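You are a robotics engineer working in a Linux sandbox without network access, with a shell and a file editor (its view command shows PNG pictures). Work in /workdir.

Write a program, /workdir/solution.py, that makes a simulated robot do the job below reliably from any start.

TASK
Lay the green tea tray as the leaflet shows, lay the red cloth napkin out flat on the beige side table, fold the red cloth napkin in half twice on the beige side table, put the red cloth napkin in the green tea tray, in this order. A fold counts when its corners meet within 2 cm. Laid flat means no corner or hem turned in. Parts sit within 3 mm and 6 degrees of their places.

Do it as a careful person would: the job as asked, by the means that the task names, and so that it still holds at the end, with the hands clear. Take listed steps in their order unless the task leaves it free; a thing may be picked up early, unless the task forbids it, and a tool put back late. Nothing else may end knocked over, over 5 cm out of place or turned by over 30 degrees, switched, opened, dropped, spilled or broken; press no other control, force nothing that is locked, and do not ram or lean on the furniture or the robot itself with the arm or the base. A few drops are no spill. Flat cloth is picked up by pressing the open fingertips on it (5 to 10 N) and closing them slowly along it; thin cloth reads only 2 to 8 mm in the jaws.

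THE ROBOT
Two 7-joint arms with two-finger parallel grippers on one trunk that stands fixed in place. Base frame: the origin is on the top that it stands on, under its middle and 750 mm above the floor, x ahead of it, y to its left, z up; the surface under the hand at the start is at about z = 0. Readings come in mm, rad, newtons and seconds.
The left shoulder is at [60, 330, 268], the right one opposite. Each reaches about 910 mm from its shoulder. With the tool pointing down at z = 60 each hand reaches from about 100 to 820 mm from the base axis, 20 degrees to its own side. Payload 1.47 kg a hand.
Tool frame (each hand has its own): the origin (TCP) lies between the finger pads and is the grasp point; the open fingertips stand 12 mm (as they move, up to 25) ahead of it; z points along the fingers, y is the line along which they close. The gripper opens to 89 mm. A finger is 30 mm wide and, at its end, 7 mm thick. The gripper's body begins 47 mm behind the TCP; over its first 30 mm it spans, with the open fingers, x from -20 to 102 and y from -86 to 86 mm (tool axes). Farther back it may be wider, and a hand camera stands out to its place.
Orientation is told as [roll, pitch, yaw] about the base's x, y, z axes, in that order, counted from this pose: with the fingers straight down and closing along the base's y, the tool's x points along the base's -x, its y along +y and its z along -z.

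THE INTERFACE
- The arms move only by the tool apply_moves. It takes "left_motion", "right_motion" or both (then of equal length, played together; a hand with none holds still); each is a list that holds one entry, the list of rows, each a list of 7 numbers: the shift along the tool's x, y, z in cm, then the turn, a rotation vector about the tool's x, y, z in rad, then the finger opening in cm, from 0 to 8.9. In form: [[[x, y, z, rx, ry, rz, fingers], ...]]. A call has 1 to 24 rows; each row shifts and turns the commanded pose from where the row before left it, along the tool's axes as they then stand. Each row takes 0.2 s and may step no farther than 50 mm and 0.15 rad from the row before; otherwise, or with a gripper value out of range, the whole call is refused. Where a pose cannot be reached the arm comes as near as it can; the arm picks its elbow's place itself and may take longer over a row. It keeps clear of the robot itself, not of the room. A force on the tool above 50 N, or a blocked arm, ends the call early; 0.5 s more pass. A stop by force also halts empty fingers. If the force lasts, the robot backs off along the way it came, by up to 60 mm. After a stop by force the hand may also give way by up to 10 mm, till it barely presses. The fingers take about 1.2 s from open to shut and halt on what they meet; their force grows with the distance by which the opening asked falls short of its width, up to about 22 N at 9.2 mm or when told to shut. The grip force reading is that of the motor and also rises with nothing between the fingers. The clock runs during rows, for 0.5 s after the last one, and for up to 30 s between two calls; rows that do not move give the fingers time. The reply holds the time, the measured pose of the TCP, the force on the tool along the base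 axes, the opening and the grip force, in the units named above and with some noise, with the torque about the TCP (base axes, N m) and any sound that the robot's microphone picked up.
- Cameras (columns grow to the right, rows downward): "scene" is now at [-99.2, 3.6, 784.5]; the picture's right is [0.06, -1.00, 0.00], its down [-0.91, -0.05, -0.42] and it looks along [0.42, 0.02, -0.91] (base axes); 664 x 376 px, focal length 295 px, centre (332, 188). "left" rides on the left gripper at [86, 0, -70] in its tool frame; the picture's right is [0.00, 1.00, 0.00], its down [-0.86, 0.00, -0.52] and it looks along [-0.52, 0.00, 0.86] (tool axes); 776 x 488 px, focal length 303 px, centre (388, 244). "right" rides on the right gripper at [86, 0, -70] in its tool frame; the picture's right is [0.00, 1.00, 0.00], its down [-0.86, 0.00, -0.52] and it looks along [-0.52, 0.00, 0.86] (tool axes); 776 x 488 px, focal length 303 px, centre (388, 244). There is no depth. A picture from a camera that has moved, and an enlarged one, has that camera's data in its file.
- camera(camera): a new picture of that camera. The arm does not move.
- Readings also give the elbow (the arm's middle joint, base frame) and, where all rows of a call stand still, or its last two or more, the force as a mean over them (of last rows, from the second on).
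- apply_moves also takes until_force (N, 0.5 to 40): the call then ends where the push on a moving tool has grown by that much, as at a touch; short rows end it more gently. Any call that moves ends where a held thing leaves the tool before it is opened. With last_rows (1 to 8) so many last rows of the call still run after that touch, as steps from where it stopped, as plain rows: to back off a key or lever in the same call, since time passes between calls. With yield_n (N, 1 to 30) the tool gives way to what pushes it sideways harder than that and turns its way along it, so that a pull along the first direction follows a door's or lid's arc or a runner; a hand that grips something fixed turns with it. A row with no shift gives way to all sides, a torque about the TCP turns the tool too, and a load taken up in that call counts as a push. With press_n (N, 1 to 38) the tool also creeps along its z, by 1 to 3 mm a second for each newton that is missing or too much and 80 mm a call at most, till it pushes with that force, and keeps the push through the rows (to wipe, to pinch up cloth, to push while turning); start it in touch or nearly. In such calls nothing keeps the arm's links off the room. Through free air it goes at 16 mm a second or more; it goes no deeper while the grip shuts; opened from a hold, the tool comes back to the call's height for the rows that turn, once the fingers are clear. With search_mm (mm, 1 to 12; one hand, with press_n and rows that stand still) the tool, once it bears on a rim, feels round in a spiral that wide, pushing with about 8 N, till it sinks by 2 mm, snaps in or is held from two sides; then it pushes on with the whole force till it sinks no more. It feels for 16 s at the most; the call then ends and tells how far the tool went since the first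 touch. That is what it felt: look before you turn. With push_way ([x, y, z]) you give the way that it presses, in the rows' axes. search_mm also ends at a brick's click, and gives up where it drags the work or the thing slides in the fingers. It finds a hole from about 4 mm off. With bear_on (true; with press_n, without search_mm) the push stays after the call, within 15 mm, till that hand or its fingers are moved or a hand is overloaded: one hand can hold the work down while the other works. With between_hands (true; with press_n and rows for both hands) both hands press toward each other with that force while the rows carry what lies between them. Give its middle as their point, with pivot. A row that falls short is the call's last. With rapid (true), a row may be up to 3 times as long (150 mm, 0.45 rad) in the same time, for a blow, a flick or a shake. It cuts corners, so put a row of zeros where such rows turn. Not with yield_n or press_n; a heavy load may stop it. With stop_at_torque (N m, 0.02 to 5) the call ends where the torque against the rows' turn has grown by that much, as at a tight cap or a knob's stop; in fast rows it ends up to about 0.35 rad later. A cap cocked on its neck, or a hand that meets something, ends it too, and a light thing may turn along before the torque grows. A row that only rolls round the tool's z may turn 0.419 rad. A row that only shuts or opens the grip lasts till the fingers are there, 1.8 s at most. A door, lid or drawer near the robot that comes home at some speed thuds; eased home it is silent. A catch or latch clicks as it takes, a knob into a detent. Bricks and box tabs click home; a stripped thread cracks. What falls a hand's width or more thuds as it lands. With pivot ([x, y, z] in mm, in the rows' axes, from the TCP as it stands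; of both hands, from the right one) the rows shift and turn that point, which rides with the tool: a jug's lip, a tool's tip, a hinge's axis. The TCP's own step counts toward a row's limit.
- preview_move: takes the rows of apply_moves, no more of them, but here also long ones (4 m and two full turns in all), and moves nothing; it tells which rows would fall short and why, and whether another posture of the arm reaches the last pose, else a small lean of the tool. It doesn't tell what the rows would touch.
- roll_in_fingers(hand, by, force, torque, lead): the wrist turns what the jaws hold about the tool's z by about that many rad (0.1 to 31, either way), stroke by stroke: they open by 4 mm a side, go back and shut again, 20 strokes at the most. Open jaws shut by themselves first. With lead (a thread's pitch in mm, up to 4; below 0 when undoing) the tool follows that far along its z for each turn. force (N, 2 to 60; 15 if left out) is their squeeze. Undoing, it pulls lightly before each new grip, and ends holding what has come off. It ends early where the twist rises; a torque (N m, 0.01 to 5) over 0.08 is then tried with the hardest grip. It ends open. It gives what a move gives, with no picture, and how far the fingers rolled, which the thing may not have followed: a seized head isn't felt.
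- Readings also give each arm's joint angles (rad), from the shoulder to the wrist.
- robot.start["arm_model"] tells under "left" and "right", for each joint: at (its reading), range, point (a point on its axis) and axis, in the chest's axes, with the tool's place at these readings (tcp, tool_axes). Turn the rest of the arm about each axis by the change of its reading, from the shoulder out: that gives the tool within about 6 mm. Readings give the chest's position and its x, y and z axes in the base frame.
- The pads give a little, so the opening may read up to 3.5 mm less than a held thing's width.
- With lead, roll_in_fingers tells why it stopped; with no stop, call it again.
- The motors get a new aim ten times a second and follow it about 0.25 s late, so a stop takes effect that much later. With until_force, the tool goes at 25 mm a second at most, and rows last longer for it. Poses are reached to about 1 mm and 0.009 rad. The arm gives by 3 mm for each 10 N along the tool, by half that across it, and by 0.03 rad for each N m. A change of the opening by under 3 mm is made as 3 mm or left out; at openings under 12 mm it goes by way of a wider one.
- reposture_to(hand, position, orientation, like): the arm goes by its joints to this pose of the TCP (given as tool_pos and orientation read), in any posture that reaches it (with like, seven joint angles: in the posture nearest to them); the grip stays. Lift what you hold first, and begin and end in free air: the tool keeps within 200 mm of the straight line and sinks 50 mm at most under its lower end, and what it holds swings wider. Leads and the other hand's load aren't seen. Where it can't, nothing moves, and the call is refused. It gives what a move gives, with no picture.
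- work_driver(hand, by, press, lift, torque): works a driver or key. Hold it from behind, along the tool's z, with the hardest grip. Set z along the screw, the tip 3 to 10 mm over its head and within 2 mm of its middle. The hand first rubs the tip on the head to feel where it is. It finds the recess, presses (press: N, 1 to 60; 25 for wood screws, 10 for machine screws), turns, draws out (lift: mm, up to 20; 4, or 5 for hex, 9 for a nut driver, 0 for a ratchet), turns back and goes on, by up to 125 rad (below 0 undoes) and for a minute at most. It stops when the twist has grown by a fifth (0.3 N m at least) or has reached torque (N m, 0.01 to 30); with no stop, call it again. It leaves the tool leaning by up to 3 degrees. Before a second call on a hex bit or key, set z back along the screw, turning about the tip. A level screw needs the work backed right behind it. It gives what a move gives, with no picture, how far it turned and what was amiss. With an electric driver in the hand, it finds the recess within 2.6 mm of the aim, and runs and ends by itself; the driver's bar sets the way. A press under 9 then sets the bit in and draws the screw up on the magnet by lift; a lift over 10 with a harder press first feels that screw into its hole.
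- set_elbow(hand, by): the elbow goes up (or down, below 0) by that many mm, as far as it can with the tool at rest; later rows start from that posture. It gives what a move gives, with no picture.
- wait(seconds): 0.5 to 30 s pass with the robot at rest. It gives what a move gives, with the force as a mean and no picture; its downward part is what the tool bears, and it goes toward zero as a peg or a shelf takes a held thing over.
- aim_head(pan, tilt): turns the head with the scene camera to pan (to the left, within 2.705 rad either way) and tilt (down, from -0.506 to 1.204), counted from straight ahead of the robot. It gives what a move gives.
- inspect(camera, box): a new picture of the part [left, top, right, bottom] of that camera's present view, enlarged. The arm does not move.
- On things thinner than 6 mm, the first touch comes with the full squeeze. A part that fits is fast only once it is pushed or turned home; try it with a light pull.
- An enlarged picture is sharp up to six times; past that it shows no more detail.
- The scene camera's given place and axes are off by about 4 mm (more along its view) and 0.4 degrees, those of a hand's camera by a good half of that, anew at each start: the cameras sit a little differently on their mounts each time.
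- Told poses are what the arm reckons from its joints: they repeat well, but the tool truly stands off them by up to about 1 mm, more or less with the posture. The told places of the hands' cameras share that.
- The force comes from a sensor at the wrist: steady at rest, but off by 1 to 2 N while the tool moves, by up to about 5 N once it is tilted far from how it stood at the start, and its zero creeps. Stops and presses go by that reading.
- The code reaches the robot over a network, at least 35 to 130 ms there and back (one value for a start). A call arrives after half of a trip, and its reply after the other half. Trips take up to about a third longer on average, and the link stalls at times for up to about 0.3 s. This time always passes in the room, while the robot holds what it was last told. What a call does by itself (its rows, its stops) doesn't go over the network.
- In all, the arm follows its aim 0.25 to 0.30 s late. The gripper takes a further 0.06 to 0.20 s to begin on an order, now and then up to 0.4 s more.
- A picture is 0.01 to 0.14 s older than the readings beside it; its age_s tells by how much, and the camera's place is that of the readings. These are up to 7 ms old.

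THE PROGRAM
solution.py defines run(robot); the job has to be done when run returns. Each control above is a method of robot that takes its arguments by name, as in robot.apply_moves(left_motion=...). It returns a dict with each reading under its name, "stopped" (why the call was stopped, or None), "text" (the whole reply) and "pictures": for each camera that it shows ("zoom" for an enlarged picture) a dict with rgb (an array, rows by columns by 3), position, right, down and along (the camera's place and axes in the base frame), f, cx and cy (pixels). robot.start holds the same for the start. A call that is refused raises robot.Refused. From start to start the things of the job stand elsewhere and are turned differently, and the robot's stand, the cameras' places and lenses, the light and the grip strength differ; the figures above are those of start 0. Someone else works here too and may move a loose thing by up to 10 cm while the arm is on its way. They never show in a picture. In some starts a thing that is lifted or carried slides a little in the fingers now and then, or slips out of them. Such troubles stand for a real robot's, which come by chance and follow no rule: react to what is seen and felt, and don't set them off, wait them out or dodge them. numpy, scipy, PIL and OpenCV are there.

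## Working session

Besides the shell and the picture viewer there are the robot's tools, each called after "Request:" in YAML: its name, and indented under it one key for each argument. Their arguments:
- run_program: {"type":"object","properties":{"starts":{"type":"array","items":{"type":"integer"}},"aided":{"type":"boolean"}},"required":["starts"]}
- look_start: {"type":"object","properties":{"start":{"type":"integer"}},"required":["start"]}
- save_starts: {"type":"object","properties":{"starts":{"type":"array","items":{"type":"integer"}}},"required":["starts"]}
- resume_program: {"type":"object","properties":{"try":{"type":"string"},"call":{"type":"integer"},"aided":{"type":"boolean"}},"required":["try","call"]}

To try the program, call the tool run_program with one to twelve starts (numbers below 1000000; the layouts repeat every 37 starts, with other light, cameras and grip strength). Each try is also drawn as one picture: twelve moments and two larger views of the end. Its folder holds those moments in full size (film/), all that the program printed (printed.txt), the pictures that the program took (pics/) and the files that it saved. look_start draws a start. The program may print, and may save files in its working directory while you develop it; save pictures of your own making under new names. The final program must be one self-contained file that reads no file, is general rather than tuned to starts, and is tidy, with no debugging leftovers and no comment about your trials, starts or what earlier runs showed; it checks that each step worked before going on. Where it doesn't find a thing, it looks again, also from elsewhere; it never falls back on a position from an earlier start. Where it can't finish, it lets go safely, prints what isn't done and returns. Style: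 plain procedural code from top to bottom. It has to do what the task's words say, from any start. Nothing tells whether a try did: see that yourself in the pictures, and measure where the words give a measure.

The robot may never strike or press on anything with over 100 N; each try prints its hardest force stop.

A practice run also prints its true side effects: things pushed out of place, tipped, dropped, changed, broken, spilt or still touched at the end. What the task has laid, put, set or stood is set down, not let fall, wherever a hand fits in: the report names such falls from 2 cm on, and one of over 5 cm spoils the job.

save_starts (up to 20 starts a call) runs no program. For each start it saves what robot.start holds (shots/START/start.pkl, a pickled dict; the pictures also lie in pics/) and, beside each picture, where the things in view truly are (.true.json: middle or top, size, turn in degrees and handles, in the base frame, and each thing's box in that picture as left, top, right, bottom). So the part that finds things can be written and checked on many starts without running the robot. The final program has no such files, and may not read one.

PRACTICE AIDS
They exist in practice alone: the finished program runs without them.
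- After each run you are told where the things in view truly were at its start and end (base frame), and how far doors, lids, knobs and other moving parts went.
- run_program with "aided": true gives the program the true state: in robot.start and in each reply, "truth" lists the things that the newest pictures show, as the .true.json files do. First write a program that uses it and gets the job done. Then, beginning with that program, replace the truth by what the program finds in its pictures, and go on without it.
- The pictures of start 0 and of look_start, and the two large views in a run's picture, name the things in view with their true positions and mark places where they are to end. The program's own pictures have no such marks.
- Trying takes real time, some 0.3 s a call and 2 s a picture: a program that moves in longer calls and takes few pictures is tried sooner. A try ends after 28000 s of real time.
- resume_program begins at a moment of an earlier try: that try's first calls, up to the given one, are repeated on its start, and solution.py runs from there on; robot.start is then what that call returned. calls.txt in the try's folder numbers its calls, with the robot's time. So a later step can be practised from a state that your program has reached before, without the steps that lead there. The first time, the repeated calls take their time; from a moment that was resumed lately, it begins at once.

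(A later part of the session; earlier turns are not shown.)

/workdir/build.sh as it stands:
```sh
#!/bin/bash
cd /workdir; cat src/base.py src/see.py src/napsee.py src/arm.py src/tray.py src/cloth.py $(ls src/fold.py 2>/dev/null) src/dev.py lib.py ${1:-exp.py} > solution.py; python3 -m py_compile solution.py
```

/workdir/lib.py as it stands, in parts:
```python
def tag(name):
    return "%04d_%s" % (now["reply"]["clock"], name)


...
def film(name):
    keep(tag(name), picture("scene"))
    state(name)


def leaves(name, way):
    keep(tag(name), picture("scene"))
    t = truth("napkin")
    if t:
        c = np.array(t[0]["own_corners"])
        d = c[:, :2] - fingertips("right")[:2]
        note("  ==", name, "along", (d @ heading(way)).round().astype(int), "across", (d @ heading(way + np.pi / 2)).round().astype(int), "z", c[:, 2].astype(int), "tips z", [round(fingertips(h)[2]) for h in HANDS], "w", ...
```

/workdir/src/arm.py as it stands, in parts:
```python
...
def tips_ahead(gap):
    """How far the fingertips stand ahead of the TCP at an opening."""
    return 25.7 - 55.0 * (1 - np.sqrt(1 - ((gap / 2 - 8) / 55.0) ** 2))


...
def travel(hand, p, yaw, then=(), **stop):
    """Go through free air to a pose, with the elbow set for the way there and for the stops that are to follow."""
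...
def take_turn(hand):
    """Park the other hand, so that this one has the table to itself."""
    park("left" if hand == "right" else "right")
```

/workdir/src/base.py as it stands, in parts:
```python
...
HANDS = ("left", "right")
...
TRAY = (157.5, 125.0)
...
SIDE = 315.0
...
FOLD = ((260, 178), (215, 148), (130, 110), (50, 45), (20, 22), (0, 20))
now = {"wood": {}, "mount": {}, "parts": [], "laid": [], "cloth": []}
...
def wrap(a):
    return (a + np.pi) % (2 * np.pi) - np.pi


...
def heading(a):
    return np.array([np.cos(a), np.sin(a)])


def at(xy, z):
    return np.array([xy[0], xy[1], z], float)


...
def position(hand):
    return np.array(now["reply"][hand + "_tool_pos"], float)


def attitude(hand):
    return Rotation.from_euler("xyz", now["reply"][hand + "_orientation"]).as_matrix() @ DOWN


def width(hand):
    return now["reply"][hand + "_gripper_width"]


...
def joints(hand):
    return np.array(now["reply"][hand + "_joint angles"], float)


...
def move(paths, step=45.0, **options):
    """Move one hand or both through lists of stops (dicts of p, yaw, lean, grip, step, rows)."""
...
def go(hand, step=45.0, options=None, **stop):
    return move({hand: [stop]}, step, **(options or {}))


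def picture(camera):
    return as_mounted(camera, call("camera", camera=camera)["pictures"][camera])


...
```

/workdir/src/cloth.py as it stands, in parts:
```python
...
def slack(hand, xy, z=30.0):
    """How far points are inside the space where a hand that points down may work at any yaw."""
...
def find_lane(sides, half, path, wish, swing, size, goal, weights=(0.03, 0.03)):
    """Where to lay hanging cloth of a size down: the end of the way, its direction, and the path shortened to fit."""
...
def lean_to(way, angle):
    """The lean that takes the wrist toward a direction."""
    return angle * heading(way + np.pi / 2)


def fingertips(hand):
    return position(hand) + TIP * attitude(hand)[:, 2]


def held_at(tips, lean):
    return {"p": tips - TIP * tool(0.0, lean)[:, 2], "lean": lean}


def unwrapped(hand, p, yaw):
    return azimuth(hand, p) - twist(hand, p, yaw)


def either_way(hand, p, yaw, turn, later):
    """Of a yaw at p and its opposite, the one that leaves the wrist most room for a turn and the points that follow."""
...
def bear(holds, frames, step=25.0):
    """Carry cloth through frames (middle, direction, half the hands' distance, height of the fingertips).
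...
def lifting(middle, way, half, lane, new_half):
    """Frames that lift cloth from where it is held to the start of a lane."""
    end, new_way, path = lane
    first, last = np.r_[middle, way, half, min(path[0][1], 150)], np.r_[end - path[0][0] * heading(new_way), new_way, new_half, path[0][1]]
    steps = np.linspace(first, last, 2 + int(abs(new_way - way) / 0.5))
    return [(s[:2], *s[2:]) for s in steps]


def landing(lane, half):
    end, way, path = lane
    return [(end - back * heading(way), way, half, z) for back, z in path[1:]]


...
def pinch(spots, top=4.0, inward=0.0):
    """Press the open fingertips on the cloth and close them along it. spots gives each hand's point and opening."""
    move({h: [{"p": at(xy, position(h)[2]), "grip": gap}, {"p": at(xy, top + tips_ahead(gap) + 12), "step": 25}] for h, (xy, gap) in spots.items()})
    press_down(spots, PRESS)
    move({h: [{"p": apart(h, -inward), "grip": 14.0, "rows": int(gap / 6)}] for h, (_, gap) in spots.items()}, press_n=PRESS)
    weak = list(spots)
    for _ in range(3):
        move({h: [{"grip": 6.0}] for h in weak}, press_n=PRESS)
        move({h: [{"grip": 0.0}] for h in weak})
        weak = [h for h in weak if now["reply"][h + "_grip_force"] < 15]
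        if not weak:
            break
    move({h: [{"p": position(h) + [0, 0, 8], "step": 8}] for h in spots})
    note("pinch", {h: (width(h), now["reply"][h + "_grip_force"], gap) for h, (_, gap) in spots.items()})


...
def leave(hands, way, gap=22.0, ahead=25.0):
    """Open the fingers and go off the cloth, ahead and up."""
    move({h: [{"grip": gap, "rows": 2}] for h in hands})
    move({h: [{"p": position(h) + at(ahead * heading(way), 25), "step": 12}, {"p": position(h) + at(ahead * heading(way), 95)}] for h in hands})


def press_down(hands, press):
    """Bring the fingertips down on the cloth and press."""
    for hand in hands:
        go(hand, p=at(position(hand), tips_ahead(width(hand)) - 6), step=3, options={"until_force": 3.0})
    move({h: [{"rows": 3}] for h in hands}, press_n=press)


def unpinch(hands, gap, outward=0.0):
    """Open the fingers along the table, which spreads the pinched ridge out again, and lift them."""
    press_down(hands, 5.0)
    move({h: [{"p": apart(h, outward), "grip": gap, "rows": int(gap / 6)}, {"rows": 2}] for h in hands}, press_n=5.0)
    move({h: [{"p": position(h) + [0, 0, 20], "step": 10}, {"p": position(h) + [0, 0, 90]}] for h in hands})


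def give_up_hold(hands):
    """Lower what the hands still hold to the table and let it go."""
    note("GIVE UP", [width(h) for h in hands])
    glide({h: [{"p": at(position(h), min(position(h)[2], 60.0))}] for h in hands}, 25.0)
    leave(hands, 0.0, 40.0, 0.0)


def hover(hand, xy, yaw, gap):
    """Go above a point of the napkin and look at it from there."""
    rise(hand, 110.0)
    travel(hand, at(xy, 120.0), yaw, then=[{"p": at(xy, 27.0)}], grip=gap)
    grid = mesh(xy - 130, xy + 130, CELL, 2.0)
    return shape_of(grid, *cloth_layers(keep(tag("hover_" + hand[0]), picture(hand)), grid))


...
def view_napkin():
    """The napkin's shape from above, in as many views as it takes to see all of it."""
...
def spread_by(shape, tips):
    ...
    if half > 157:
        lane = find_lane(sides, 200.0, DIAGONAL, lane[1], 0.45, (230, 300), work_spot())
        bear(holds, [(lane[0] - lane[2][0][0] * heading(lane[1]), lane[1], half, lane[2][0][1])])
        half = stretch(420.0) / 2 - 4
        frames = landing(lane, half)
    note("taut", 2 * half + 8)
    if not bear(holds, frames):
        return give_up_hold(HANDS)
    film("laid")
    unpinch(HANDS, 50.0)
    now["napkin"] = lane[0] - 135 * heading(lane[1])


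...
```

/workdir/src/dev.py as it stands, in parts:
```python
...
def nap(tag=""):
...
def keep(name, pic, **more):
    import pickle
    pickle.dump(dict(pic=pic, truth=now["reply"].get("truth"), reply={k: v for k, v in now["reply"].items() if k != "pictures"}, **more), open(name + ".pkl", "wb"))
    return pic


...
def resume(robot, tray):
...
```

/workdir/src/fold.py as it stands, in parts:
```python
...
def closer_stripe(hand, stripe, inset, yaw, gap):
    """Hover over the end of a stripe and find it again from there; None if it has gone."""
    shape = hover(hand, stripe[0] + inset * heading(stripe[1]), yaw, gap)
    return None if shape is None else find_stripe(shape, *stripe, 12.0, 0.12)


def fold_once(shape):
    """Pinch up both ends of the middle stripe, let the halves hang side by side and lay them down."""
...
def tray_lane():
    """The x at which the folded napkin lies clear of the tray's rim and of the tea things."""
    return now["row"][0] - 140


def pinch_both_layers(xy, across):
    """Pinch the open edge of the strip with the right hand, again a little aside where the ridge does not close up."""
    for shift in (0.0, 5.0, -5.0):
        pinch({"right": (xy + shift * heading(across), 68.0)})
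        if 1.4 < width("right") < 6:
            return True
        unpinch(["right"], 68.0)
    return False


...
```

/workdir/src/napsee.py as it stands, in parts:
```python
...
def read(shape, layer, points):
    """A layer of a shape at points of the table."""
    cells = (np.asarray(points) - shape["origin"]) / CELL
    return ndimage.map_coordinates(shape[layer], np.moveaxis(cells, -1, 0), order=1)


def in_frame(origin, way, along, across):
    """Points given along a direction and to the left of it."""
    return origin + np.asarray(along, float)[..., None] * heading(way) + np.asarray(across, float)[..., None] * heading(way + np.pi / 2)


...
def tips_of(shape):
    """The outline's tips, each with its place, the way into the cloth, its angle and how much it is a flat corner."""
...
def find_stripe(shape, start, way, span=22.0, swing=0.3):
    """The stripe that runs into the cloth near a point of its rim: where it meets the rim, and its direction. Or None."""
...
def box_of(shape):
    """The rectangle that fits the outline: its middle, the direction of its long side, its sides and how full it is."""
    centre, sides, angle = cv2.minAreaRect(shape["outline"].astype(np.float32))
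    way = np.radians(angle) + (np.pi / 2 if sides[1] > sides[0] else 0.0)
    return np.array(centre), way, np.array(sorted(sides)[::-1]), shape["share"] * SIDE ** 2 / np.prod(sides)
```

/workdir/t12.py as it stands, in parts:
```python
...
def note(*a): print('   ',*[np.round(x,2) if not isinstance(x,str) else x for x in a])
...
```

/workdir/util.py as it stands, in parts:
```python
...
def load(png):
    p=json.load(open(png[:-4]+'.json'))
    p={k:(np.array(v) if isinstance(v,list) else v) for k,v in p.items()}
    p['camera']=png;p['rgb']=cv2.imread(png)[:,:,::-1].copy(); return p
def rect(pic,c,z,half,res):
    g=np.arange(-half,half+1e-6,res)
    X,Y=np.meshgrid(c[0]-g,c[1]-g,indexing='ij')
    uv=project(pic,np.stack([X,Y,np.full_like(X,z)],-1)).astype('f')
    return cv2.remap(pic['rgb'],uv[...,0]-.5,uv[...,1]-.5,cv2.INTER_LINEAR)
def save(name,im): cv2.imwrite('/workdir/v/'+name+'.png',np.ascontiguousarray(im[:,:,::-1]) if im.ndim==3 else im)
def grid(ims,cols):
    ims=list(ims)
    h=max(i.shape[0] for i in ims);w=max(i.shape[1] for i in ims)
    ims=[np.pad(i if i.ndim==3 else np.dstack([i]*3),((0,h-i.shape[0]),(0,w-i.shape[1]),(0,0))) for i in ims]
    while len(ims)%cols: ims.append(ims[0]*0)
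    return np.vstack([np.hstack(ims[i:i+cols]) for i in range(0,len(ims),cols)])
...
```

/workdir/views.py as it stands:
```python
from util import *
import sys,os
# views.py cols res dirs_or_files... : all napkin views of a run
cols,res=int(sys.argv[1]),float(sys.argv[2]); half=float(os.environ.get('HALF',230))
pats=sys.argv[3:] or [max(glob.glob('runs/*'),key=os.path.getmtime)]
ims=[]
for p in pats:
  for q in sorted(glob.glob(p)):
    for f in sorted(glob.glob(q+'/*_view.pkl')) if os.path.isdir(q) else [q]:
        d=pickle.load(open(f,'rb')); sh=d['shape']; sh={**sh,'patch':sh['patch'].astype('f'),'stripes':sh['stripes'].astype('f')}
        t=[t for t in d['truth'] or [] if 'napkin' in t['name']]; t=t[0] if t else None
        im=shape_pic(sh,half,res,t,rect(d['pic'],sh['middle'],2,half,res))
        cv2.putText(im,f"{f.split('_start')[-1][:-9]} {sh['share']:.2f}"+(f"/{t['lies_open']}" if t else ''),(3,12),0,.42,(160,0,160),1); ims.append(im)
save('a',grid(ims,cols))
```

```bash
cd /workdir; python3 - <<'E'
s=open('src/fold.py').read()
i=s.index('def pinch_both_layers')
s=s[:i]+'''def pinch_both_layers(hand, xy, across, gap):
    """Pinch the strip, again a little aside where the ridge does not close up."""
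    for shift in (0.0, 5.0, -5.0):
        pinch({hand: (xy + shift * heading(across), gap)})
        if 1.4 < width(hand) < 6:
            return True
        unpinch([hand], gap, 0.0, 30.0)
    return False


def fold_again(strip):
    """Pinch up the strip's middle, at its open edge and at its spine, and lay the halves down toward the tray."""
    middle, line, (_, breadth), _ = box_of(strip)
    way = wrap(2 * line + np.pi) / 2 - np.pi / 2
    inward, sides = way + np.pi / 2, {"left": 1, "right": -1}
    edge = find_stripe(strip, middle - breadth / 2 * heading(inward), inward)
    if edge is None or abs(inward) > 0.5 or min(slack(h, middle + s * 64 * heading(inward)) for h, s in sides.items()) < 0:
        return False
    lane = find_lane(sides, 63.0, FOLD, -np.pi / 2, 0.3, (SIDE / 2, SIDE / 2), (400.0, max(now["row"][1] + 380, 30.0)), (0.15, 0.1))
    take_turn("right")
    yaws = {h: unwrapped(h, middle, inward + (s + 1) * np.pi / 2) for h, s in sides.items()}
    edge = closer_stripe("right", edge, 15.0, yaws["right"], 66.0)
    if edge is None or not pinch_both_layers("right", edge[0] + 15 * heading(edge[1]), way, 66.0):
        return False
    leaves("pinched", way)
    keep(tag("pinched_r"), picture("right"))
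    open_end = fingertips("right")
    move({"right": [held_at(open_end, lean_to(way, 0.5))]})
    spine = open_end[:2] + max(breadth - 30, 122) * heading(edge[1])
    travel("left", at(spine - 110 * heading(way) + 25 * heading(inward), 140.0), yaws["left"], then=[{"p": at(spine, 27.0)}], grip=58.0)
    move({"left": [{"p": at(spine + 20 * heading(inward), 90.0)}, {"p": at(spine, 70.0)}]}, 12.0, until_force=6.0)
    keep(tag("spine_l"), picture("left"))
    holds = {h: (s, yaws[h] - way, -0.25 * s) for h, s in sides.items()}
    middle, half = (open_end[:2] + spine) / 2, np.linalg.norm(spine - open_end[:2]) / 2
    way += wrap(edge[1] - inward)
    if pinch_both_layers("left", spine, way, 58.0) and not leaves("both", way) and bear(holds, [(middle, way, half, 10.0)] + lifting(middle, way, half, lane, half)):
        leaves("hang2", lane[1])
        if bear(holds, landing(lane, half)):
            leaves("laid2", lane[1])
            move({h: [{"grip": 22.0, "rows": 2}] for h in HANDS})
            move({h: [{"p": position(h) - 40 * attitude(h)[:, 2], "step": 12}, {"p": position(h) - 110 * attitude(h)[:, 2] + at(s * 40 * heading(lane[1] + np.pi / 2), 0)}] for h, s in sides.items()})
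            go("left", p=position("left") + [0, 150, 60], lean=(0.0, 0.0))
            now["napkin"], now["ahead"] = lane[0] - 75 * heading(lane[1]), lane[1]
            return True
    give_up_hold(HANDS)
    return False


def front_of(shape):
    """The middle of the folded napkin's last fold, and the way that this side faces."""
    middle, line, sides, _ = box_of(shape)
    way = now["ahead"] + wrap(4 * (line - now["ahead"])) / 4
    steps = np.arange(0.0, 130.0, 0.5)
    return in_frame(middle, way, 0.5 * read(shape, "patch", in_frame(middle, way, steps[:, None], [-15, 0, 15])).mean(1).sum(), 0.0), way


def draw_into_tray(shape):
    """Take the napkin by the ridge of its last fold and draw it, low, over the tray's rim."""
    front, way = front_of(shape)
    take_turn("right")
    closer = hover("right", front, way - np.pi / 2, 50.0)
    keep(tag("ridge"), picture("right"))
    spot = front - 8 * heading(way)
    move({"right": [{"p": at(spot, 70.0)}, {"p": at(spot, 11 + tips_ahead(20.0)), "step": 12}]})
    keep(tag("ridge"), picture("right"))
    for grip in (14.0, 6.0, 0.0):
        go("right", grip=grip, rows=3 if grip > 10 else 1)
    leaves("ridge held", way)
    if width("right") < 1.4:
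        return give_up_hold(["right"])
    row_y = now["row"][1]
    entry, into = np.array([tray_lane(), row_y + TRAY[1] + 25]), now["row"][2] - np.pi / 2
    pull = np.linalg.norm(entry - spot) / 3
    knots = np.array([spot, spot + pull * heading(way), entry - pull * heading(into), entry])
    t = np.linspace(0, 1, 7)[1:, None]
    curve = (1 - t) ** 3 * knots[0] + 3 * t * (1 - t) ** 2 * knots[1] + 3 * t ** 2 * (1 - t) * knots[2] + t ** 3 * knots[3]
    ways = [np.arctan2(*(b - a)[::-1]) for a, b in zip([spot, *curve], [*curve[1:], entry + 30 * heading(into)])]
    frames = [(p, w, 0.0, 40.0) for p, w in zip(curve, ways)] + [(entry + d * heading(into), into, 0.0, z) for d, z in ((60, 40), (200, 26), (235, 22))]
    holds = {"right": (0, unwrapped("right", spot, way - np.pi / 2) - way, 0.0)}
    bear(holds, frames[:6], 15.0)
    leaves("at rim", into)
    bear(holds, frames[6:], 15.0)
    leaves("in tray", into)
    leave(["right"], into, 22.0, 0.0)
    now["napkin"] = entry + 160 * heading(into)
'''
open('src/fold.py','w').write(s)
s=open('src/cloth.py').read()
s=s.replace('''def unpinch(hands, gap, outward=0.0):''','''def unpinch(hands, gap, outward=0.0, lift=90.0):''').replace('{"p": position(h) + [0, 0, 90]}] for h in hands})\n\n\ndef give_up','{"p": position(h) + [0, 0, lift]}] for h in hands})\n\n\ndef give_up')
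s=s.replace('''    move({h: [{"p": at(xy, position(h)[2]), "grip": gap}''','''    move({h: [{"p": at(xy, position(h)[2]), "grip": gap}''')
s=s.replace('''    film("laid")
    unpinch(HANDS, 50.0)
''','''    film("laid")
    leave(HANDS, lane[1], 30.0, 10.0)
''')
open('src/cloth.py','w').write(s)
E
cat > exp.py <<'E'
def run(robot):
    resume(robot, (372, -434))
    now["napkin"] = np.array([425.0, 81.0])
    shape = view_napkin()
    tip = min(tips_of(shape), key=lambda t: t["square"])
    middle, line, sides, _ = box_of(shape)
    inward = line + np.pi / 4 + np.pi / 2 * round(wrap(np.arctan2(*(middle - tip["p"])[::-1]) - line - np.pi / 4) / (np.pi / 2))
    edge = middle - (((middle - shape["outline"]) @ heading(inward)).max()) * heading(inward)
    note("edge", edge, inward)
    take_turn("right")
    spot = edge + 9 * heading(inward)
    yaw = either_way("right", spot, inward + np.pi / 2, 0.0, [spot])
    hover("right", spot, yaw, 0.0)
    for press in (4.0, 12.0):
        go("right", p=at(spot, 42.0))
        press_down(["right"], press)
        film("pressed")
        move({"right": [{"p": position("right") + at(32 * heading(inward), 0), "step": 4}]}, press_n=press)
        film("slid")
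        go("right", p=position("right") + [0, 0, 90])
        keep(tag("after"), picture("right"))
        c = nap()
        if min(np.linalg.norm(c[3] - c[2]), np.linalg.norm(c[3] - c[0])) > 0 and (c[3, :2] - spot) @ heading(inward) < 12:
            break
        spot = spot + 30 * heading(inward)
    view_napkin()
E
./build.sh; tail -3 runs/064_start2/calls.txt
```

```text
480 808.1 s apply_moves
481 810.3 s apply_moves
482 810.3 s camera
```

Request:
resume_program:
  try: "064_start2"
  call: 482
  aided: true

```text
start 2: the program ran to its end; ended at 831 s after 18 calls; force stops 0; side effects: none; picture: runs/065_start2/film.png
truly, at the start (base frame, mm): wooden cup holder middle [394.0, 416.0, 8.0], turned -95.0 degrees; white tea beaker middle [663.0, 183.0, 38.0], turned -81.0 degrees; wooden cup holder middle [434.0, 253.0, 8.0], turned -144.0 degrees; white tea beaker middle [650.0, 344.0, 38.0], turned 70.0 degrees; brass sugar pot middle [401.0, 145.0, 24.0], turned -94.0 degrees; sugar pot lid middle [567.0, 171.0, 15.0], turned -111.0 degrees; red cloth napkin middle [244.0, 211.0, 25.0], its own corners [[282.0, 228.0, 1.0], [317.0, 132.0, 1.0], [291.0, 229.0, 40.0], [139.0, 255.0, 2.0]], 19% lying open; beige side table top [347.0, -104.0, 0.0], turned -90.0 degrees; tea tray top [372.0, -434.0, 4.0], turned -90.0 degrees; green tea tray middle [372.0, -434.0, 10.0], turned -90.0 degrees
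truly, at the end (base frame, mm): wooden cup holder middle [479.0, -356.0, 12.0], turned -35.0 degrees; white tea beaker middle [481.0, -513.0, 47.0], turned 13.0 degrees; wooden cup holder middle [480.0, -513.0, 12.0], turned -64.0 degrees; white tea beaker middle [480.0, -355.0, 47.0], turned 142.0 degrees; brass sugar pot middle [480.0, -434.0, 28.0], turned 172.0 degrees; sugar pot lid middle [480.0, -434.0, 60.0], turned 156.0 degrees; red cloth napkin middle [425.0, 81.0, 1.0], its own corners [[622.0, -24.0, 2.0], [529.0, 278.0, 4.0], [235.0, 183.0, 7.0], [333.0, -90.0, 1.0]], 99% lying open; beige side table top [347.0, -104.0, 0.0], turned -90.0 degrees; tea tray top [373.0, -434.0, 4.0], turned -90.0 degrees; green tea tray middle [373.0, -434.0, 10.0], turned -90.0 degrees; tea tray leaflet middle [649.0, -489.0, 133.0], turned -91.0 degrees
 nap [[622, -24, 2], [529, 278, 4], [235, 183, 7], [333, -90, 1]] top 7.0 open 0.99 {}
```

```bash
cd /workdir; cut -c1-240 runs/065_start2/log.txt; cat runs/065_start2/printed.txt | cut -c1-200; ls runs/065_start2; cat own.py
```

```text
811   == view open 0.99 top 8.0 [[622, -24, 2], [529, 278, 4], [235, 183, 7], [333, -92, 1]] sides [316, 308, 292, 296] diag [438, 418]
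811   saw 0.97 [314.37 313.92] [([235, 185], 96, 1.0), ([529, 277], 97, 1.0), ([620, -23], 98, 1.0), ([316, -93], 130, 0.3)]
811 edge [328.46 -98.89] 1.08
811 elbow left 11.03 22.16 [424.4  81.1 409.9] [ 0.36 -0.27  0.2   1.85  0.06  1.36 -0.05] [ 0.21 -0.28  0.32  1.85  0.1   1.36 -0.08]
822   == pressed open 0.99 top 7.0 [[622, -24, 2], [529, 278, 4], [235, 183, 7], [333, -91, 0]] sides [316, 308, 291, 296] diag [438, 417]
824   == slid open 0.95 top 26.0 [[622, -24, 2], [529, 278, 4], [235, 183, 7], [348, -64, 0]] sides [316, 308, 271, 276] diag [438, 386]
831   == view open 0.99 top 7.0 [[622, -24, 2], [529, 278, 4], [235, 183, 7], [333, -90, 1]] sides [316, 308, 290, 296] diag [438, 416]
831   saw 0.97 [314.35 313.3 ] [([235, 185], 95, 1.0), ([529, 277], 95, 1.0), ([620, -23], 96, 1.0), ([316, -91], 133, 0.3)]
 nap [[622, -24, 2], [529, 278, 4], [235, 183, 7], [333, -90, 1]] top 7.0 open 0.99 {}
0811_view.pkl
0817_hover_r.pkl
0821_pressed.pkl
0823_slid.pkl
0824_after.pkl
0831_view.pkl
calls.txt
film
film.png
joints.txt
log.txt
pics
printed.txt
solution.py
from util import *
import sys,os
# own.py cols names...  : centre crops of raw pictures, appended below v/a.png when first arg starts with +
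last=max(glob.glob('runs/*'),key=os.path.getmtime)
add=sys.argv[1].startswith('+'); cols=int(sys.argv[1])
fs=[f for p in sys.argv[2:] for f in sorted(glob.glob(p if '/' in p else f'{last}/{p}.pkl'))]
ims=[]
for f in fs:
    im=pickle.load(open(f,'rb'))['pic']['rgb']
    if im.shape[1]==776 and not os.environ.get("FULL"): im=im[130:430,228:548]
    im=cv2.resize(im,None,fx=300/im.shape[0],fy=300/im.shape[0],interpolation=cv2.INTER_AREA); cv2.putText(im,f.split('/')[-1][:-4],(3,14),0,.5,(255,0,255),1); ims.append(im)
rows=[np.hstack(ims[i:i+cols]) for i in range(0,len(ims),cols)]; g=grid(rows,1)
if add:
    a=cv2.imread('v/a.png')[:,:,::-1]; w=max(a.shape[1],g.shape[1])
    g=np.vstack([np.pad(x,((0,0),(0,w-x.shape[1]),(0,0))) for x in (a,g)])
save('a',g)
```

```bash
cd /workdir
cat > exp.py <<'E'
def run(robot):
    resume(robot, (372, -434))
    now["napkin"] = np.array([425.0, 81.0])
    if fold_once(view_napkin()):
        if fold_again(view_napkin()):
            draw_into_tray(view_napkin())
            film("end")
E
./build.sh
```

```text
(no output)
```

Request:
resume_program:
  try: "064_start2"
  call: 482
  aided: true

```text
start 2: the program ran to its end; ended at 999 s after 115 calls; force stops 0; side effects: none; picture: runs/066_start2/film.png
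truly, at the start (base frame, mm): wooden cup holder middle [394.0, 416.0, 8.0], turned -95.0 degrees; white tea beaker middle [663.0, 183.0, 38.0], turned -81.0 degrees; wooden cup holder middle [434.0, 253.0, 8.0], turned -144.0 degrees; white tea beaker middle [650.0, 344.0, 38.0], turned 70.0 degrees; brass sugar pot middle [401.0, 145.0, 24.0], turned -94.0 degrees; sugar pot lid middle [567.0, 171.0, 15.0], turned -111.0 degrees; red cloth napkin middle [244.0, 211.0, 25.0], its own corners [[282.0, 228.0, 1.0], [317.0, 132.0, 1.0], [291.0, 229.0, 40.0], [139.0, 255.0, 2.0]], 19% lying open; beige side table top [347.0, -104.0, 0.0], turned -90.0 degrees; tea tray top [372.0, -434.0, 4.0], turned -90.0 degrees; green tea tray middle [372.0, -434.0, 10.0], turned -90.0 degrees
truly, at the end (base frame, mm): wooden cup holder middle [479.0, -356.0, 12.0], turned -35.0 degrees; white tea beaker middle [481.0, -513.0, 47.0], turned 13.0 degrees; wooden cup holder middle [480.0, -513.0, 12.0], turned -64.0 degrees; white tea beaker middle [480.0, -355.0, 47.0], turned 142.0 degrees; brass sugar pot middle [480.0, -434.0, 28.0], turned 172.0 degrees; sugar pot lid middle [480.0, -434.0, 60.0], turned 156.0 degrees; red cloth napkin middle [339.0, -444.0, 8.0], its own corners [[259.0, -379.0, 5.0], [271.0, -345.0, 5.0], [264.0, -382.0, 14.0], [291.0, -391.0, 6.0]], 28% lying open; beige side table top [347.0, -104.0, 0.0], turned -90.0 degrees; tea tray top [373.0, -434.0, 4.0], turned -90.0 degrees; green tea tray middle [373.0, -434.0, 10.0], turned -90.0 degrees; tea tray leaflet middle [649.0, -489.0, 133.0], turned -91.0 degrees
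```

```bash
cd /workdir; cut -c1-240 runs/066_start2/log.txt; HALF=190 python3 views.py 3 1.0 runs/066_start2; python3 own.py +4 '*pinched_r' '*spine_l' '*ridge'
```

```text
811   == view open 0.99 top 8.0 [[622, -24, 2], [529, 278, 4], [235, 183, 7], [333, -92, 1]] sides [316, 308, 292, 296] diag [438, 418]
811   saw 0.97 [314.79 313.5 ] [([529, 277], 96, 1.0), ([235, 185], 97, 1.0), ([620, -21], 98, 1.0), ([316, -93], 130, 0.3)]
811 lane [490. -34.] -0.3 (260.0, 178) free 2.63 lies 16.04
811 elbow left 11.64 22.12 [424.9  81.  410.1] [ 0.36 -0.27  0.2   1.85  0.06  1.36 -0.05] [ 0.21 -0.28  0.32  1.85  0.1   1.36 -0.08]
834 pinch {'left': (1.9, 23.5, 38.0), 'right': (1.5, 19.2, 38.0)}
834 elbow left -28.14 18.02 [379.6 215.9  30. ] [ 0.24  0.01  0.1   2.72  0.01  0.41 -0.95] [-0.18  0.02  0.52  2.72 -0.01  0.41 -0.93]
836 elbow left -28.14 18.02 [379.5 216.   29.9] [ 0.24  0.01  0.1   2.72  0.01  0.41 -0.95] [-0.18  0.02  0.52  2.72 -0.01  0.41 -0.93]
837 elbow left -28.14 18.02 [379.5 216.   29.9] [ 0.24  0.01  0.1   2.72  0.01  0.41 -0.95] [-0.18  0.02  0.52  2.72 -0.01  0.41 -0.93]
840 elbow left -29.05 18.29 [378.6 214.8 174. ] [ 0.26 -0.38  0.09  2.58  0.04  0.95 -0.97] [-0.14 -0.42  0.46  2.57  0.23  0.97 -1.12]
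846   == hang1 along [ -1   6  -7 -28] across [ -6 303 289  30] z [19 37 40 67] tips z [179, 179] w [1.9, 1.5]
861   == view open 0.5 top 35.0 [[305, -136, 4], [421, 160, 1], [408, 144, 7], [354, -118, 5]] sides [317, 21, 267, 52] diag [298, 285]
861   saw 0.47 [317.37 156.87] [([305, -134], 91, 0.7), ([552, 107], 100, 1.0), ([424, 159], 113, 0.9)]
861 lane [400. -44.] -1.57 (260.0, 178) free 43.11 lies 32.6
881 pinch {'right': (8.0, 23.2, 66.0)}
920 pinch {'right': (3.0, 22.9, 66.0)}
920   == pinched along [ 108 -137 -109   91] across [-39 -40 -45  10] z [4 1 8 1] tips z [297, 8] w [88.9, 3.0]
943 pinch {'left': (2.3, 23.1, 58.0)}
943   == both along [ 105 -145 -122   86] across [-33  -2 -14  15] z [3 1 6 1] tips z [6, 8] w [2.3, 3.0]
943 elbow right 6.35 18.58 [365.2 -17.7  29.2] [-0.28  0.5   1.15  2.61  0.97 -0.28 -3.08] [-0.27  0.48  1.12  2.64  0.83 -0.27 -2.94]
951   == hang2 along [  1 -11 -15   4] across [-24  -6 -11  17] z [64 34 56 68] tips z [178, 179] w [2.3, 3.0]
957   == laid2 along [-105 -143 -122  -93] across [-18  -4 -10  16] z [1 1 8 2] tips z [21, 20] w [2.3, 3.0]
967   == view open 0.27 top 27.0 [[319, 61, 1], [333, 99, 1], [327, 77, 7], [353, 49, 2]] sides [40, 23, 38, 36] diag [18, 53]
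967   saw 0.25 [172.5 157.5] [([328, -72], 106, 1.0), ([470, 82], 109, 1.0), ([335, 97], 110, 0.8), ([479, -63], 117, 0.9)]
970 elbow right 14.23 19.49 [ 330.4 -470.2  320.2] [-0.33 -0.59 -0.11  2.31 -0.06  1.43 -2.27] [ 0.1  -0.66 -0.41  2.3  -0.25  1.47 -2.06]
981 STOP apply_moves stopped in row 1 (right hand): the held thing left the tool; the commanded pose is now the measured one
983   == ridge held along [-130 -166 -138 -117] across [-82 -68 -74 -48] z [ 1  1 11  2] tips z [297, 13] w [88.9, 1.5]
990   == at rim along [-140 -174 -141 -124] across [-60 -41 -52 -29] z [ 1  1 10  2] tips z [297, 40] w [88.9, 1.5]
996   == in tray along [-140 -174 -137 -128] across [-80 -68 -75 -48] z [ 5  5 14  6] tips z [297, 22] w [88.9, 1.5]
999   == end open 0.28 top 29.0 [[259, -379, 5], [271, -345, 5], [264, -382, 14], [291, -391, 6]] sides [36, 38, 29, 34] diag [10, 50]
```

View /workdir/v/a.png

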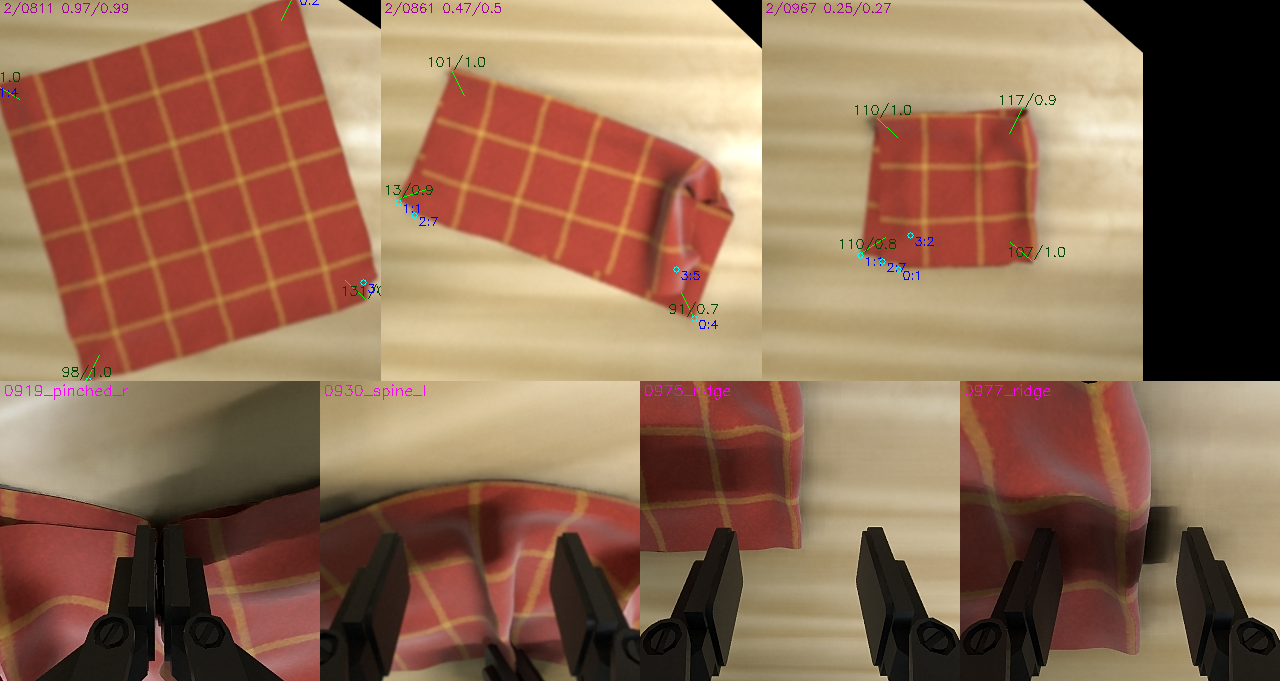

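```bash
cd /workdir; python3 - <<'E'
import json
for l in open('runs/066_start2/joints.txt'):
    r=json.loads(l)
    if 818<r[1]<860: print(r[0][:6],r[1],r[2],r[3],r[6],r[7],'|',r[8],r[9],r[12],r[13])
E
python3 - <<'E'
from util import *
d=pickle.load(open(glob.glob('runs/066_start2/*hang1.pkl')[0],'rb'))
im=d['pic']['rgb']; a=cv2.resize(im[80:376,150:520],None,fx=2,fy=2,interpolation=cv2.INTER_CUBIC)
d=pickle.load(open(sorted(glob.glob('runs/066_start2/*view.pkl'))[1],'rb'))
b=rect(d['pic'],np.array([400,-90.]),2,110,0.38)
d=pickle.load(open(sorted(glob.glob('runs/066_start2/*hover_r.pkl'))[0],'rb'))
save('a',grid([a,b],2))
E
```

```text
apply_ 820.1 [381.0, 217.2, 120.1] [0.004, 0.004, 1.866] [-0.1, 0.0, -0.7] 37.6 | [462.7, -55.7, 120.7] [0.002, -0.002, -1.274] [0.2, -0.2, 0.3] 37.6
apply_ 822.6 [378.7, 216.3, 40.3] [0.0, 0.003, 1.864] [-0.2, 0.0, -0.8] 37.6 | [461.0, -58.7, 41.2] [0.002, -0.002, -1.276] [0.8, -0.2, 0.1] 37.6
apply_ 824.8 [380.1, 216.2, 25.6] [0.0, 0.003, 1.864] [-0.1, 0.0, -0.1] 37.6 | [461.0, -58.3, 41.2] [0.002, -0.002, -1.276] [0.5, -0.2, 0.2] 37.6
apply_ 826.8 [380.0, 216.2, 25.6] [0.0, 0.003, 1.864] [0.0, -0.1, -0.2] 37.6 | [460.4, -57.7, 25.7] [0.002, -0.002, -1.276] [0.7, 0.0, 0.7] 37.6
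apply_ 828.0 [381.1, 215.9, 25.4] [0.0, 0.003, 1.864] [-2.4, 0.9, 9.0] 38.0 | [461.7, -57.7, 25.6] [0.002, -0.002, -1.276] [-0.5, -1.4, 7.5] 38.0
apply_ 831.2 [381.9, 215.5, 26.3] [-0.003, 0.002, 1.862] [-0.6, -0.1, 8.5] 14.4 | [461.6, -57.1, 26.3] [0.002, -0.002, -1.271] [0.0, 0.0, 5.4] 12.2
apply_ 832.5 [381.5, 215.4, 26.0] [-0.005, 0.004, 1.862] [-2.0, -0.5, 8.8] 5.7 | [462.0, -57.0, 26.1] [0.007, 0.0, -1.274] [-0.4, -0.5, 6.8] 6.5
apply_ 833.7 [382.8, 215.4, 25.7] [-0.001, 0.005, 1.862] [0.3, 0.4, 5.7] 1.9 | [462.3, -56.8, 25.8] [0.011, 0.002, -1.274] [0.0, -0.2, 6.7] 1.5
apply_ 834.5 [379.6, 215.9, 30.0] [0.003, 0.003, 1.862] [0.3, -1.1, -0.7] 1.9 | [460.5, -58.4, 30.2] [0.006, 0.0, -1.272] [0.1, 1.0, 0.0] 1.5
repost 835.8 [379.5, 216.0, 29.9] [0.003, 0.003, 1.862] [0.3, -1.2, -0.7] 1.9 | [460.7, -58.5, 30.3] [0.006, 0.002, -1.274] [-0.2, 1.2, 0.0] 1.5
repost 837.1 [379.5, 216.0, 29.9] [0.003, 0.003, 1.862] [0.3, -1.3, -0.7] 1.9 | [460.7, -58.5, 30.3] [0.006, 0.002, -1.274] [-0.1, 1.3, -0.3] 1.5
repost 838.5 [379.5, 216.0, 29.9] [0.003, 0.003, 1.862] [0.2, -1.2, -0.6] 1.9 | [460.7, -58.5, 30.3] [0.006, 0.002, -1.274] [0.0, 1.3, -0.1] 1.5
apply_ 840.3 [378.6, 214.8, 174.0] [0.003, 0.002, 1.864] [0.1, -0.1, -1.0] 1.9 | [460.8, -57.1, 173.9] [-0.005, -0.002, -1.283] [0.4, 0.1, -0.3] 1.5
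repost 841.6 [378.5, 214.7, 173.8] [0.002, 0.003, 1.864] [0.1, -0.1, -0.8] 1.9 | [461.0, -57.0, 173.7] [-0.004, -0.002, -1.283] [0.3, 0.2, 0.0] 1.5
apply_ 843.4 [331.0, 202.4, 188.1] [0.004, 0.004, 1.564] [0.1, 0.0, -0.8] 1.9 | [330.4, -81.4, 188.2] [-0.002, 0.0, -1.572] [0.5, -0.2, 0.2] 1.5
apply_ 845.2 [284.1, 177.6, 202.4] [0.002, -0.004, 1.272] [-0.1, 0.0, -1.1] 1.9 | [199.7, -92.3, 201.5] [0.0, 0.0, -1.869] [0.0, 0.4, -0.2] 1.5
apply_ 846.4 [284.7, 180.1, 202.5] [0.002, -0.004, 1.272] [-0.5, -1.4, -0.9] 1.9 | [199.5, -94.0, 202.5] [0.0, 0.003, -1.869] [0.9, 1.6, -0.1] 1.5
apply_ 847.9 [326.2, 164.2, 171.9] [-0.004, 0.001, 1.274] [0.1, 0.0, -0.9] 1.9 | [242.4, -106.3, 171.2] [0.002, -0.007, -1.869] [0.4, -0.2, -0.2] 1.5
apply_ 849.4 [407.7, 138.7, 133.9] [-0.004, 0.003, 1.274] [-0.1, 0.1, -0.7] 1.9 | [325.2, -129.3, 134.4] [0.0, 0.0, -1.876] [0.4, -0.2, 0.1] 1.5
apply_ 851.0 [483.2, 115.4, 68.6] [0.004, -0.004, 1.266] [-0.1, -0.1, -0.9] 1.9 | [400.7, -152.9, 68.7] [0.003, 0.0, -1.868] [0.1, -0.4, 0.6] 1.5
apply_ 852.1 [511.9, 106.0, 45.8] [0.004, -0.004, 1.266] [-0.1, -0.1, -0.7] 1.9 | [429.3, -162.9, 45.6] [-0.003, 0.004, -1.871] [0.3, -0.2, 0.0] 1.5
apply_ 852.9 [532.2, 100.2, 44.2] [0.0, 0.004, 1.274] [0.1, 0.1, -0.8] 1.9 | [448.6, -167.9, 44.4] [-0.004, 0.002, -1.869] [0.4, -0.1, 0.1] 1.5
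apply_ 854.5 [532.3, 100.6, 44.0] [0.0, 0.005, 1.276] [-0.2, 0.1, -0.9] 22.0 | [448.6, -168.0, 44.5] [0.0, -0.005, -1.871] [0.5, -0.4, 0.0] 22.4
apply_ 856.3 [554.9, 92.2, 139.7] [-0.002, 0.005, 1.276] [0.0, 0.2, -0.7] 22.0 | [472.0, -175.7, 140.2] [0.002, -0.002, -1.871] [0.7, -0.1, 0.3] 22.4
apply_ 858.8 [555.0, 92.3, 139.2] [0.0, 0.005, 1.276] [0.1, -0.1, -0.7] 22.0 | [329.0, -470.3, 319.3] [-0.002, 0.003, -2.695] [0.2, 0.1, 0.3] 22.4
```

View /workdir/v/a.png

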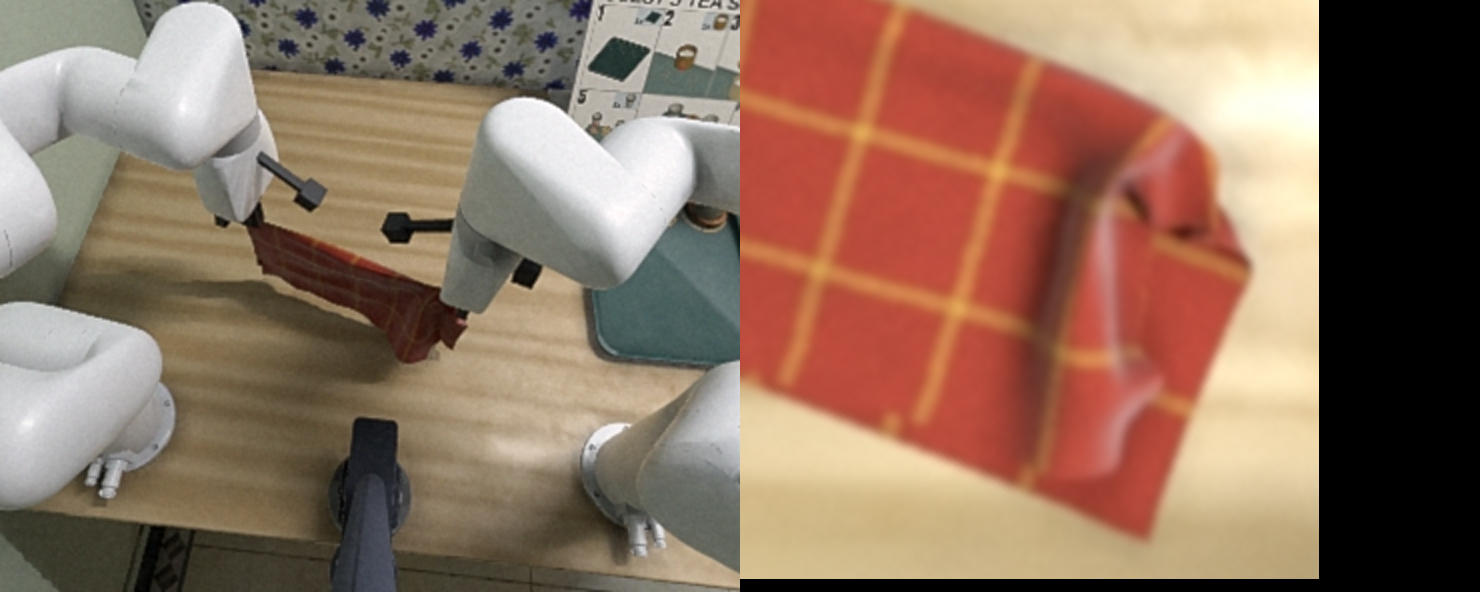

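```bash
cd /workdir; ls -l --time-style=full-iso runs/066_start2/*.pkl runs/066_start2/solution.py runs/066_start2/film.png | awk '{print $7,$9}'; grep -h "pinch {" runs/06*/log.txt | cut -c1-100; cat runs/012_start2/printed.txt | head -5; sed -n '/^def run/,$p' runs/012_start2/solution.py
```

```text
07:36:16.415677897 runs/066_start2/0811_view.pkl
07:36:21.886080189 runs/066_start2/0814_hover_l.pkl
07:36:30.840488595 runs/066_start2/0820_hover_r.pkl
07:38:20.859682445 runs/066_start2/0846_hang1.pkl
07:39:22.211684687 runs/066_start2/0861_view.pkl
07:39:32.919867182 runs/066_start2/0868_hover_r.pkl
07:43:37.841492054 runs/066_start2/0919_pinched.pkl
07:43:39.267698709 runs/066_start2/0919_pinched_r.pkl
07:44:33.094934540 runs/066_start2/0930_spine_l.pkl
07:45:55.609852572 runs/066_start2/0943_both.pkl
07:46:48.558838656 runs/066_start2/0950_hang2.pkl
07:47:22.734485849 runs/066_start2/0957_laid2.pkl
07:47:47.203703144 runs/066_start2/0967_view.pkl
07:47:55.255102011 runs/066_start2/0975_hover_r.pkl
07:47:56.070003672 runs/066_start2/0975_ridge.pkl
07:47:58.739852273 runs/066_start2/0977_ridge.pkl
07:48:11.794637395 runs/066_start2/0982_ridge
07:48:39.865114302 runs/066_start2/0990_at
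07:49:05.842979373 runs/066_start2/0995_in
07:49:13.004463606 runs/066_start2/0999_end.pkl
00:00:00.000000000 runs/066_start2/film.png
07:36:12.226812924 runs/066_start2/solution.py
673 pinch {'left': (1.9, 22.0, 42.0), 'right': (0.0, 15.9, 42.0)}
703 pinch {'right': (1.9, 19.3, 50.0)}
759 pinch {'left': (1.9, 22.6, 38.0), 'right': (1.9, 22.2, 38.0)}
812 pinch {'right': (2.7, 21.7, 68.0)}
837 pinch {'left': (12.2, 14.0, 58.0)}
680 pinch {'left': (1.9, 22.7, 42.0), 'right': (0.0, 18.7, 42.0)}
695 pinch {'right': (1.9, 23.5, 50.0)}
776 pinch {'left': (1.9, 22.7, 44.0), 'right': (1.9, 21.6, 44.0)}
834 pinch {'left': (1.9, 23.5, 38.0), 'right': (1.5, 19.2, 38.0)}
881 pinch {'right': (8.0, 23.2, 66.0)}
920 pinch {'right': (3.0, 22.9, 66.0)}
943 pinch {'left': (2.3, 23.1, 58.0)}
done 361.8
def run(robot):
    begin(robot)
    try:
        lay_tray()
    except RuntimeError as e:
        print("FAILED", e)
        return
    park("right")
    park("left")
    call("aim_head", pan=0.5, tilt=1.15)
    keep("scene_nap", picture("scene"))
    c = np.mean(now["cloth"], 0)
    hand = "right" if reach("right", c) < 690 else "left"
    take_turn(hand)
    spot = at(np.minimum(np.maximum(c + [70, -40], [300, -500]), [600, now["table"][1][1] - 170]), 260)
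    travel(hand, spot, easy_yaw(hand, spot, 0.0))
    keep("napkin", picture(hand))
    print("done", now["reply"]["clock"])
```

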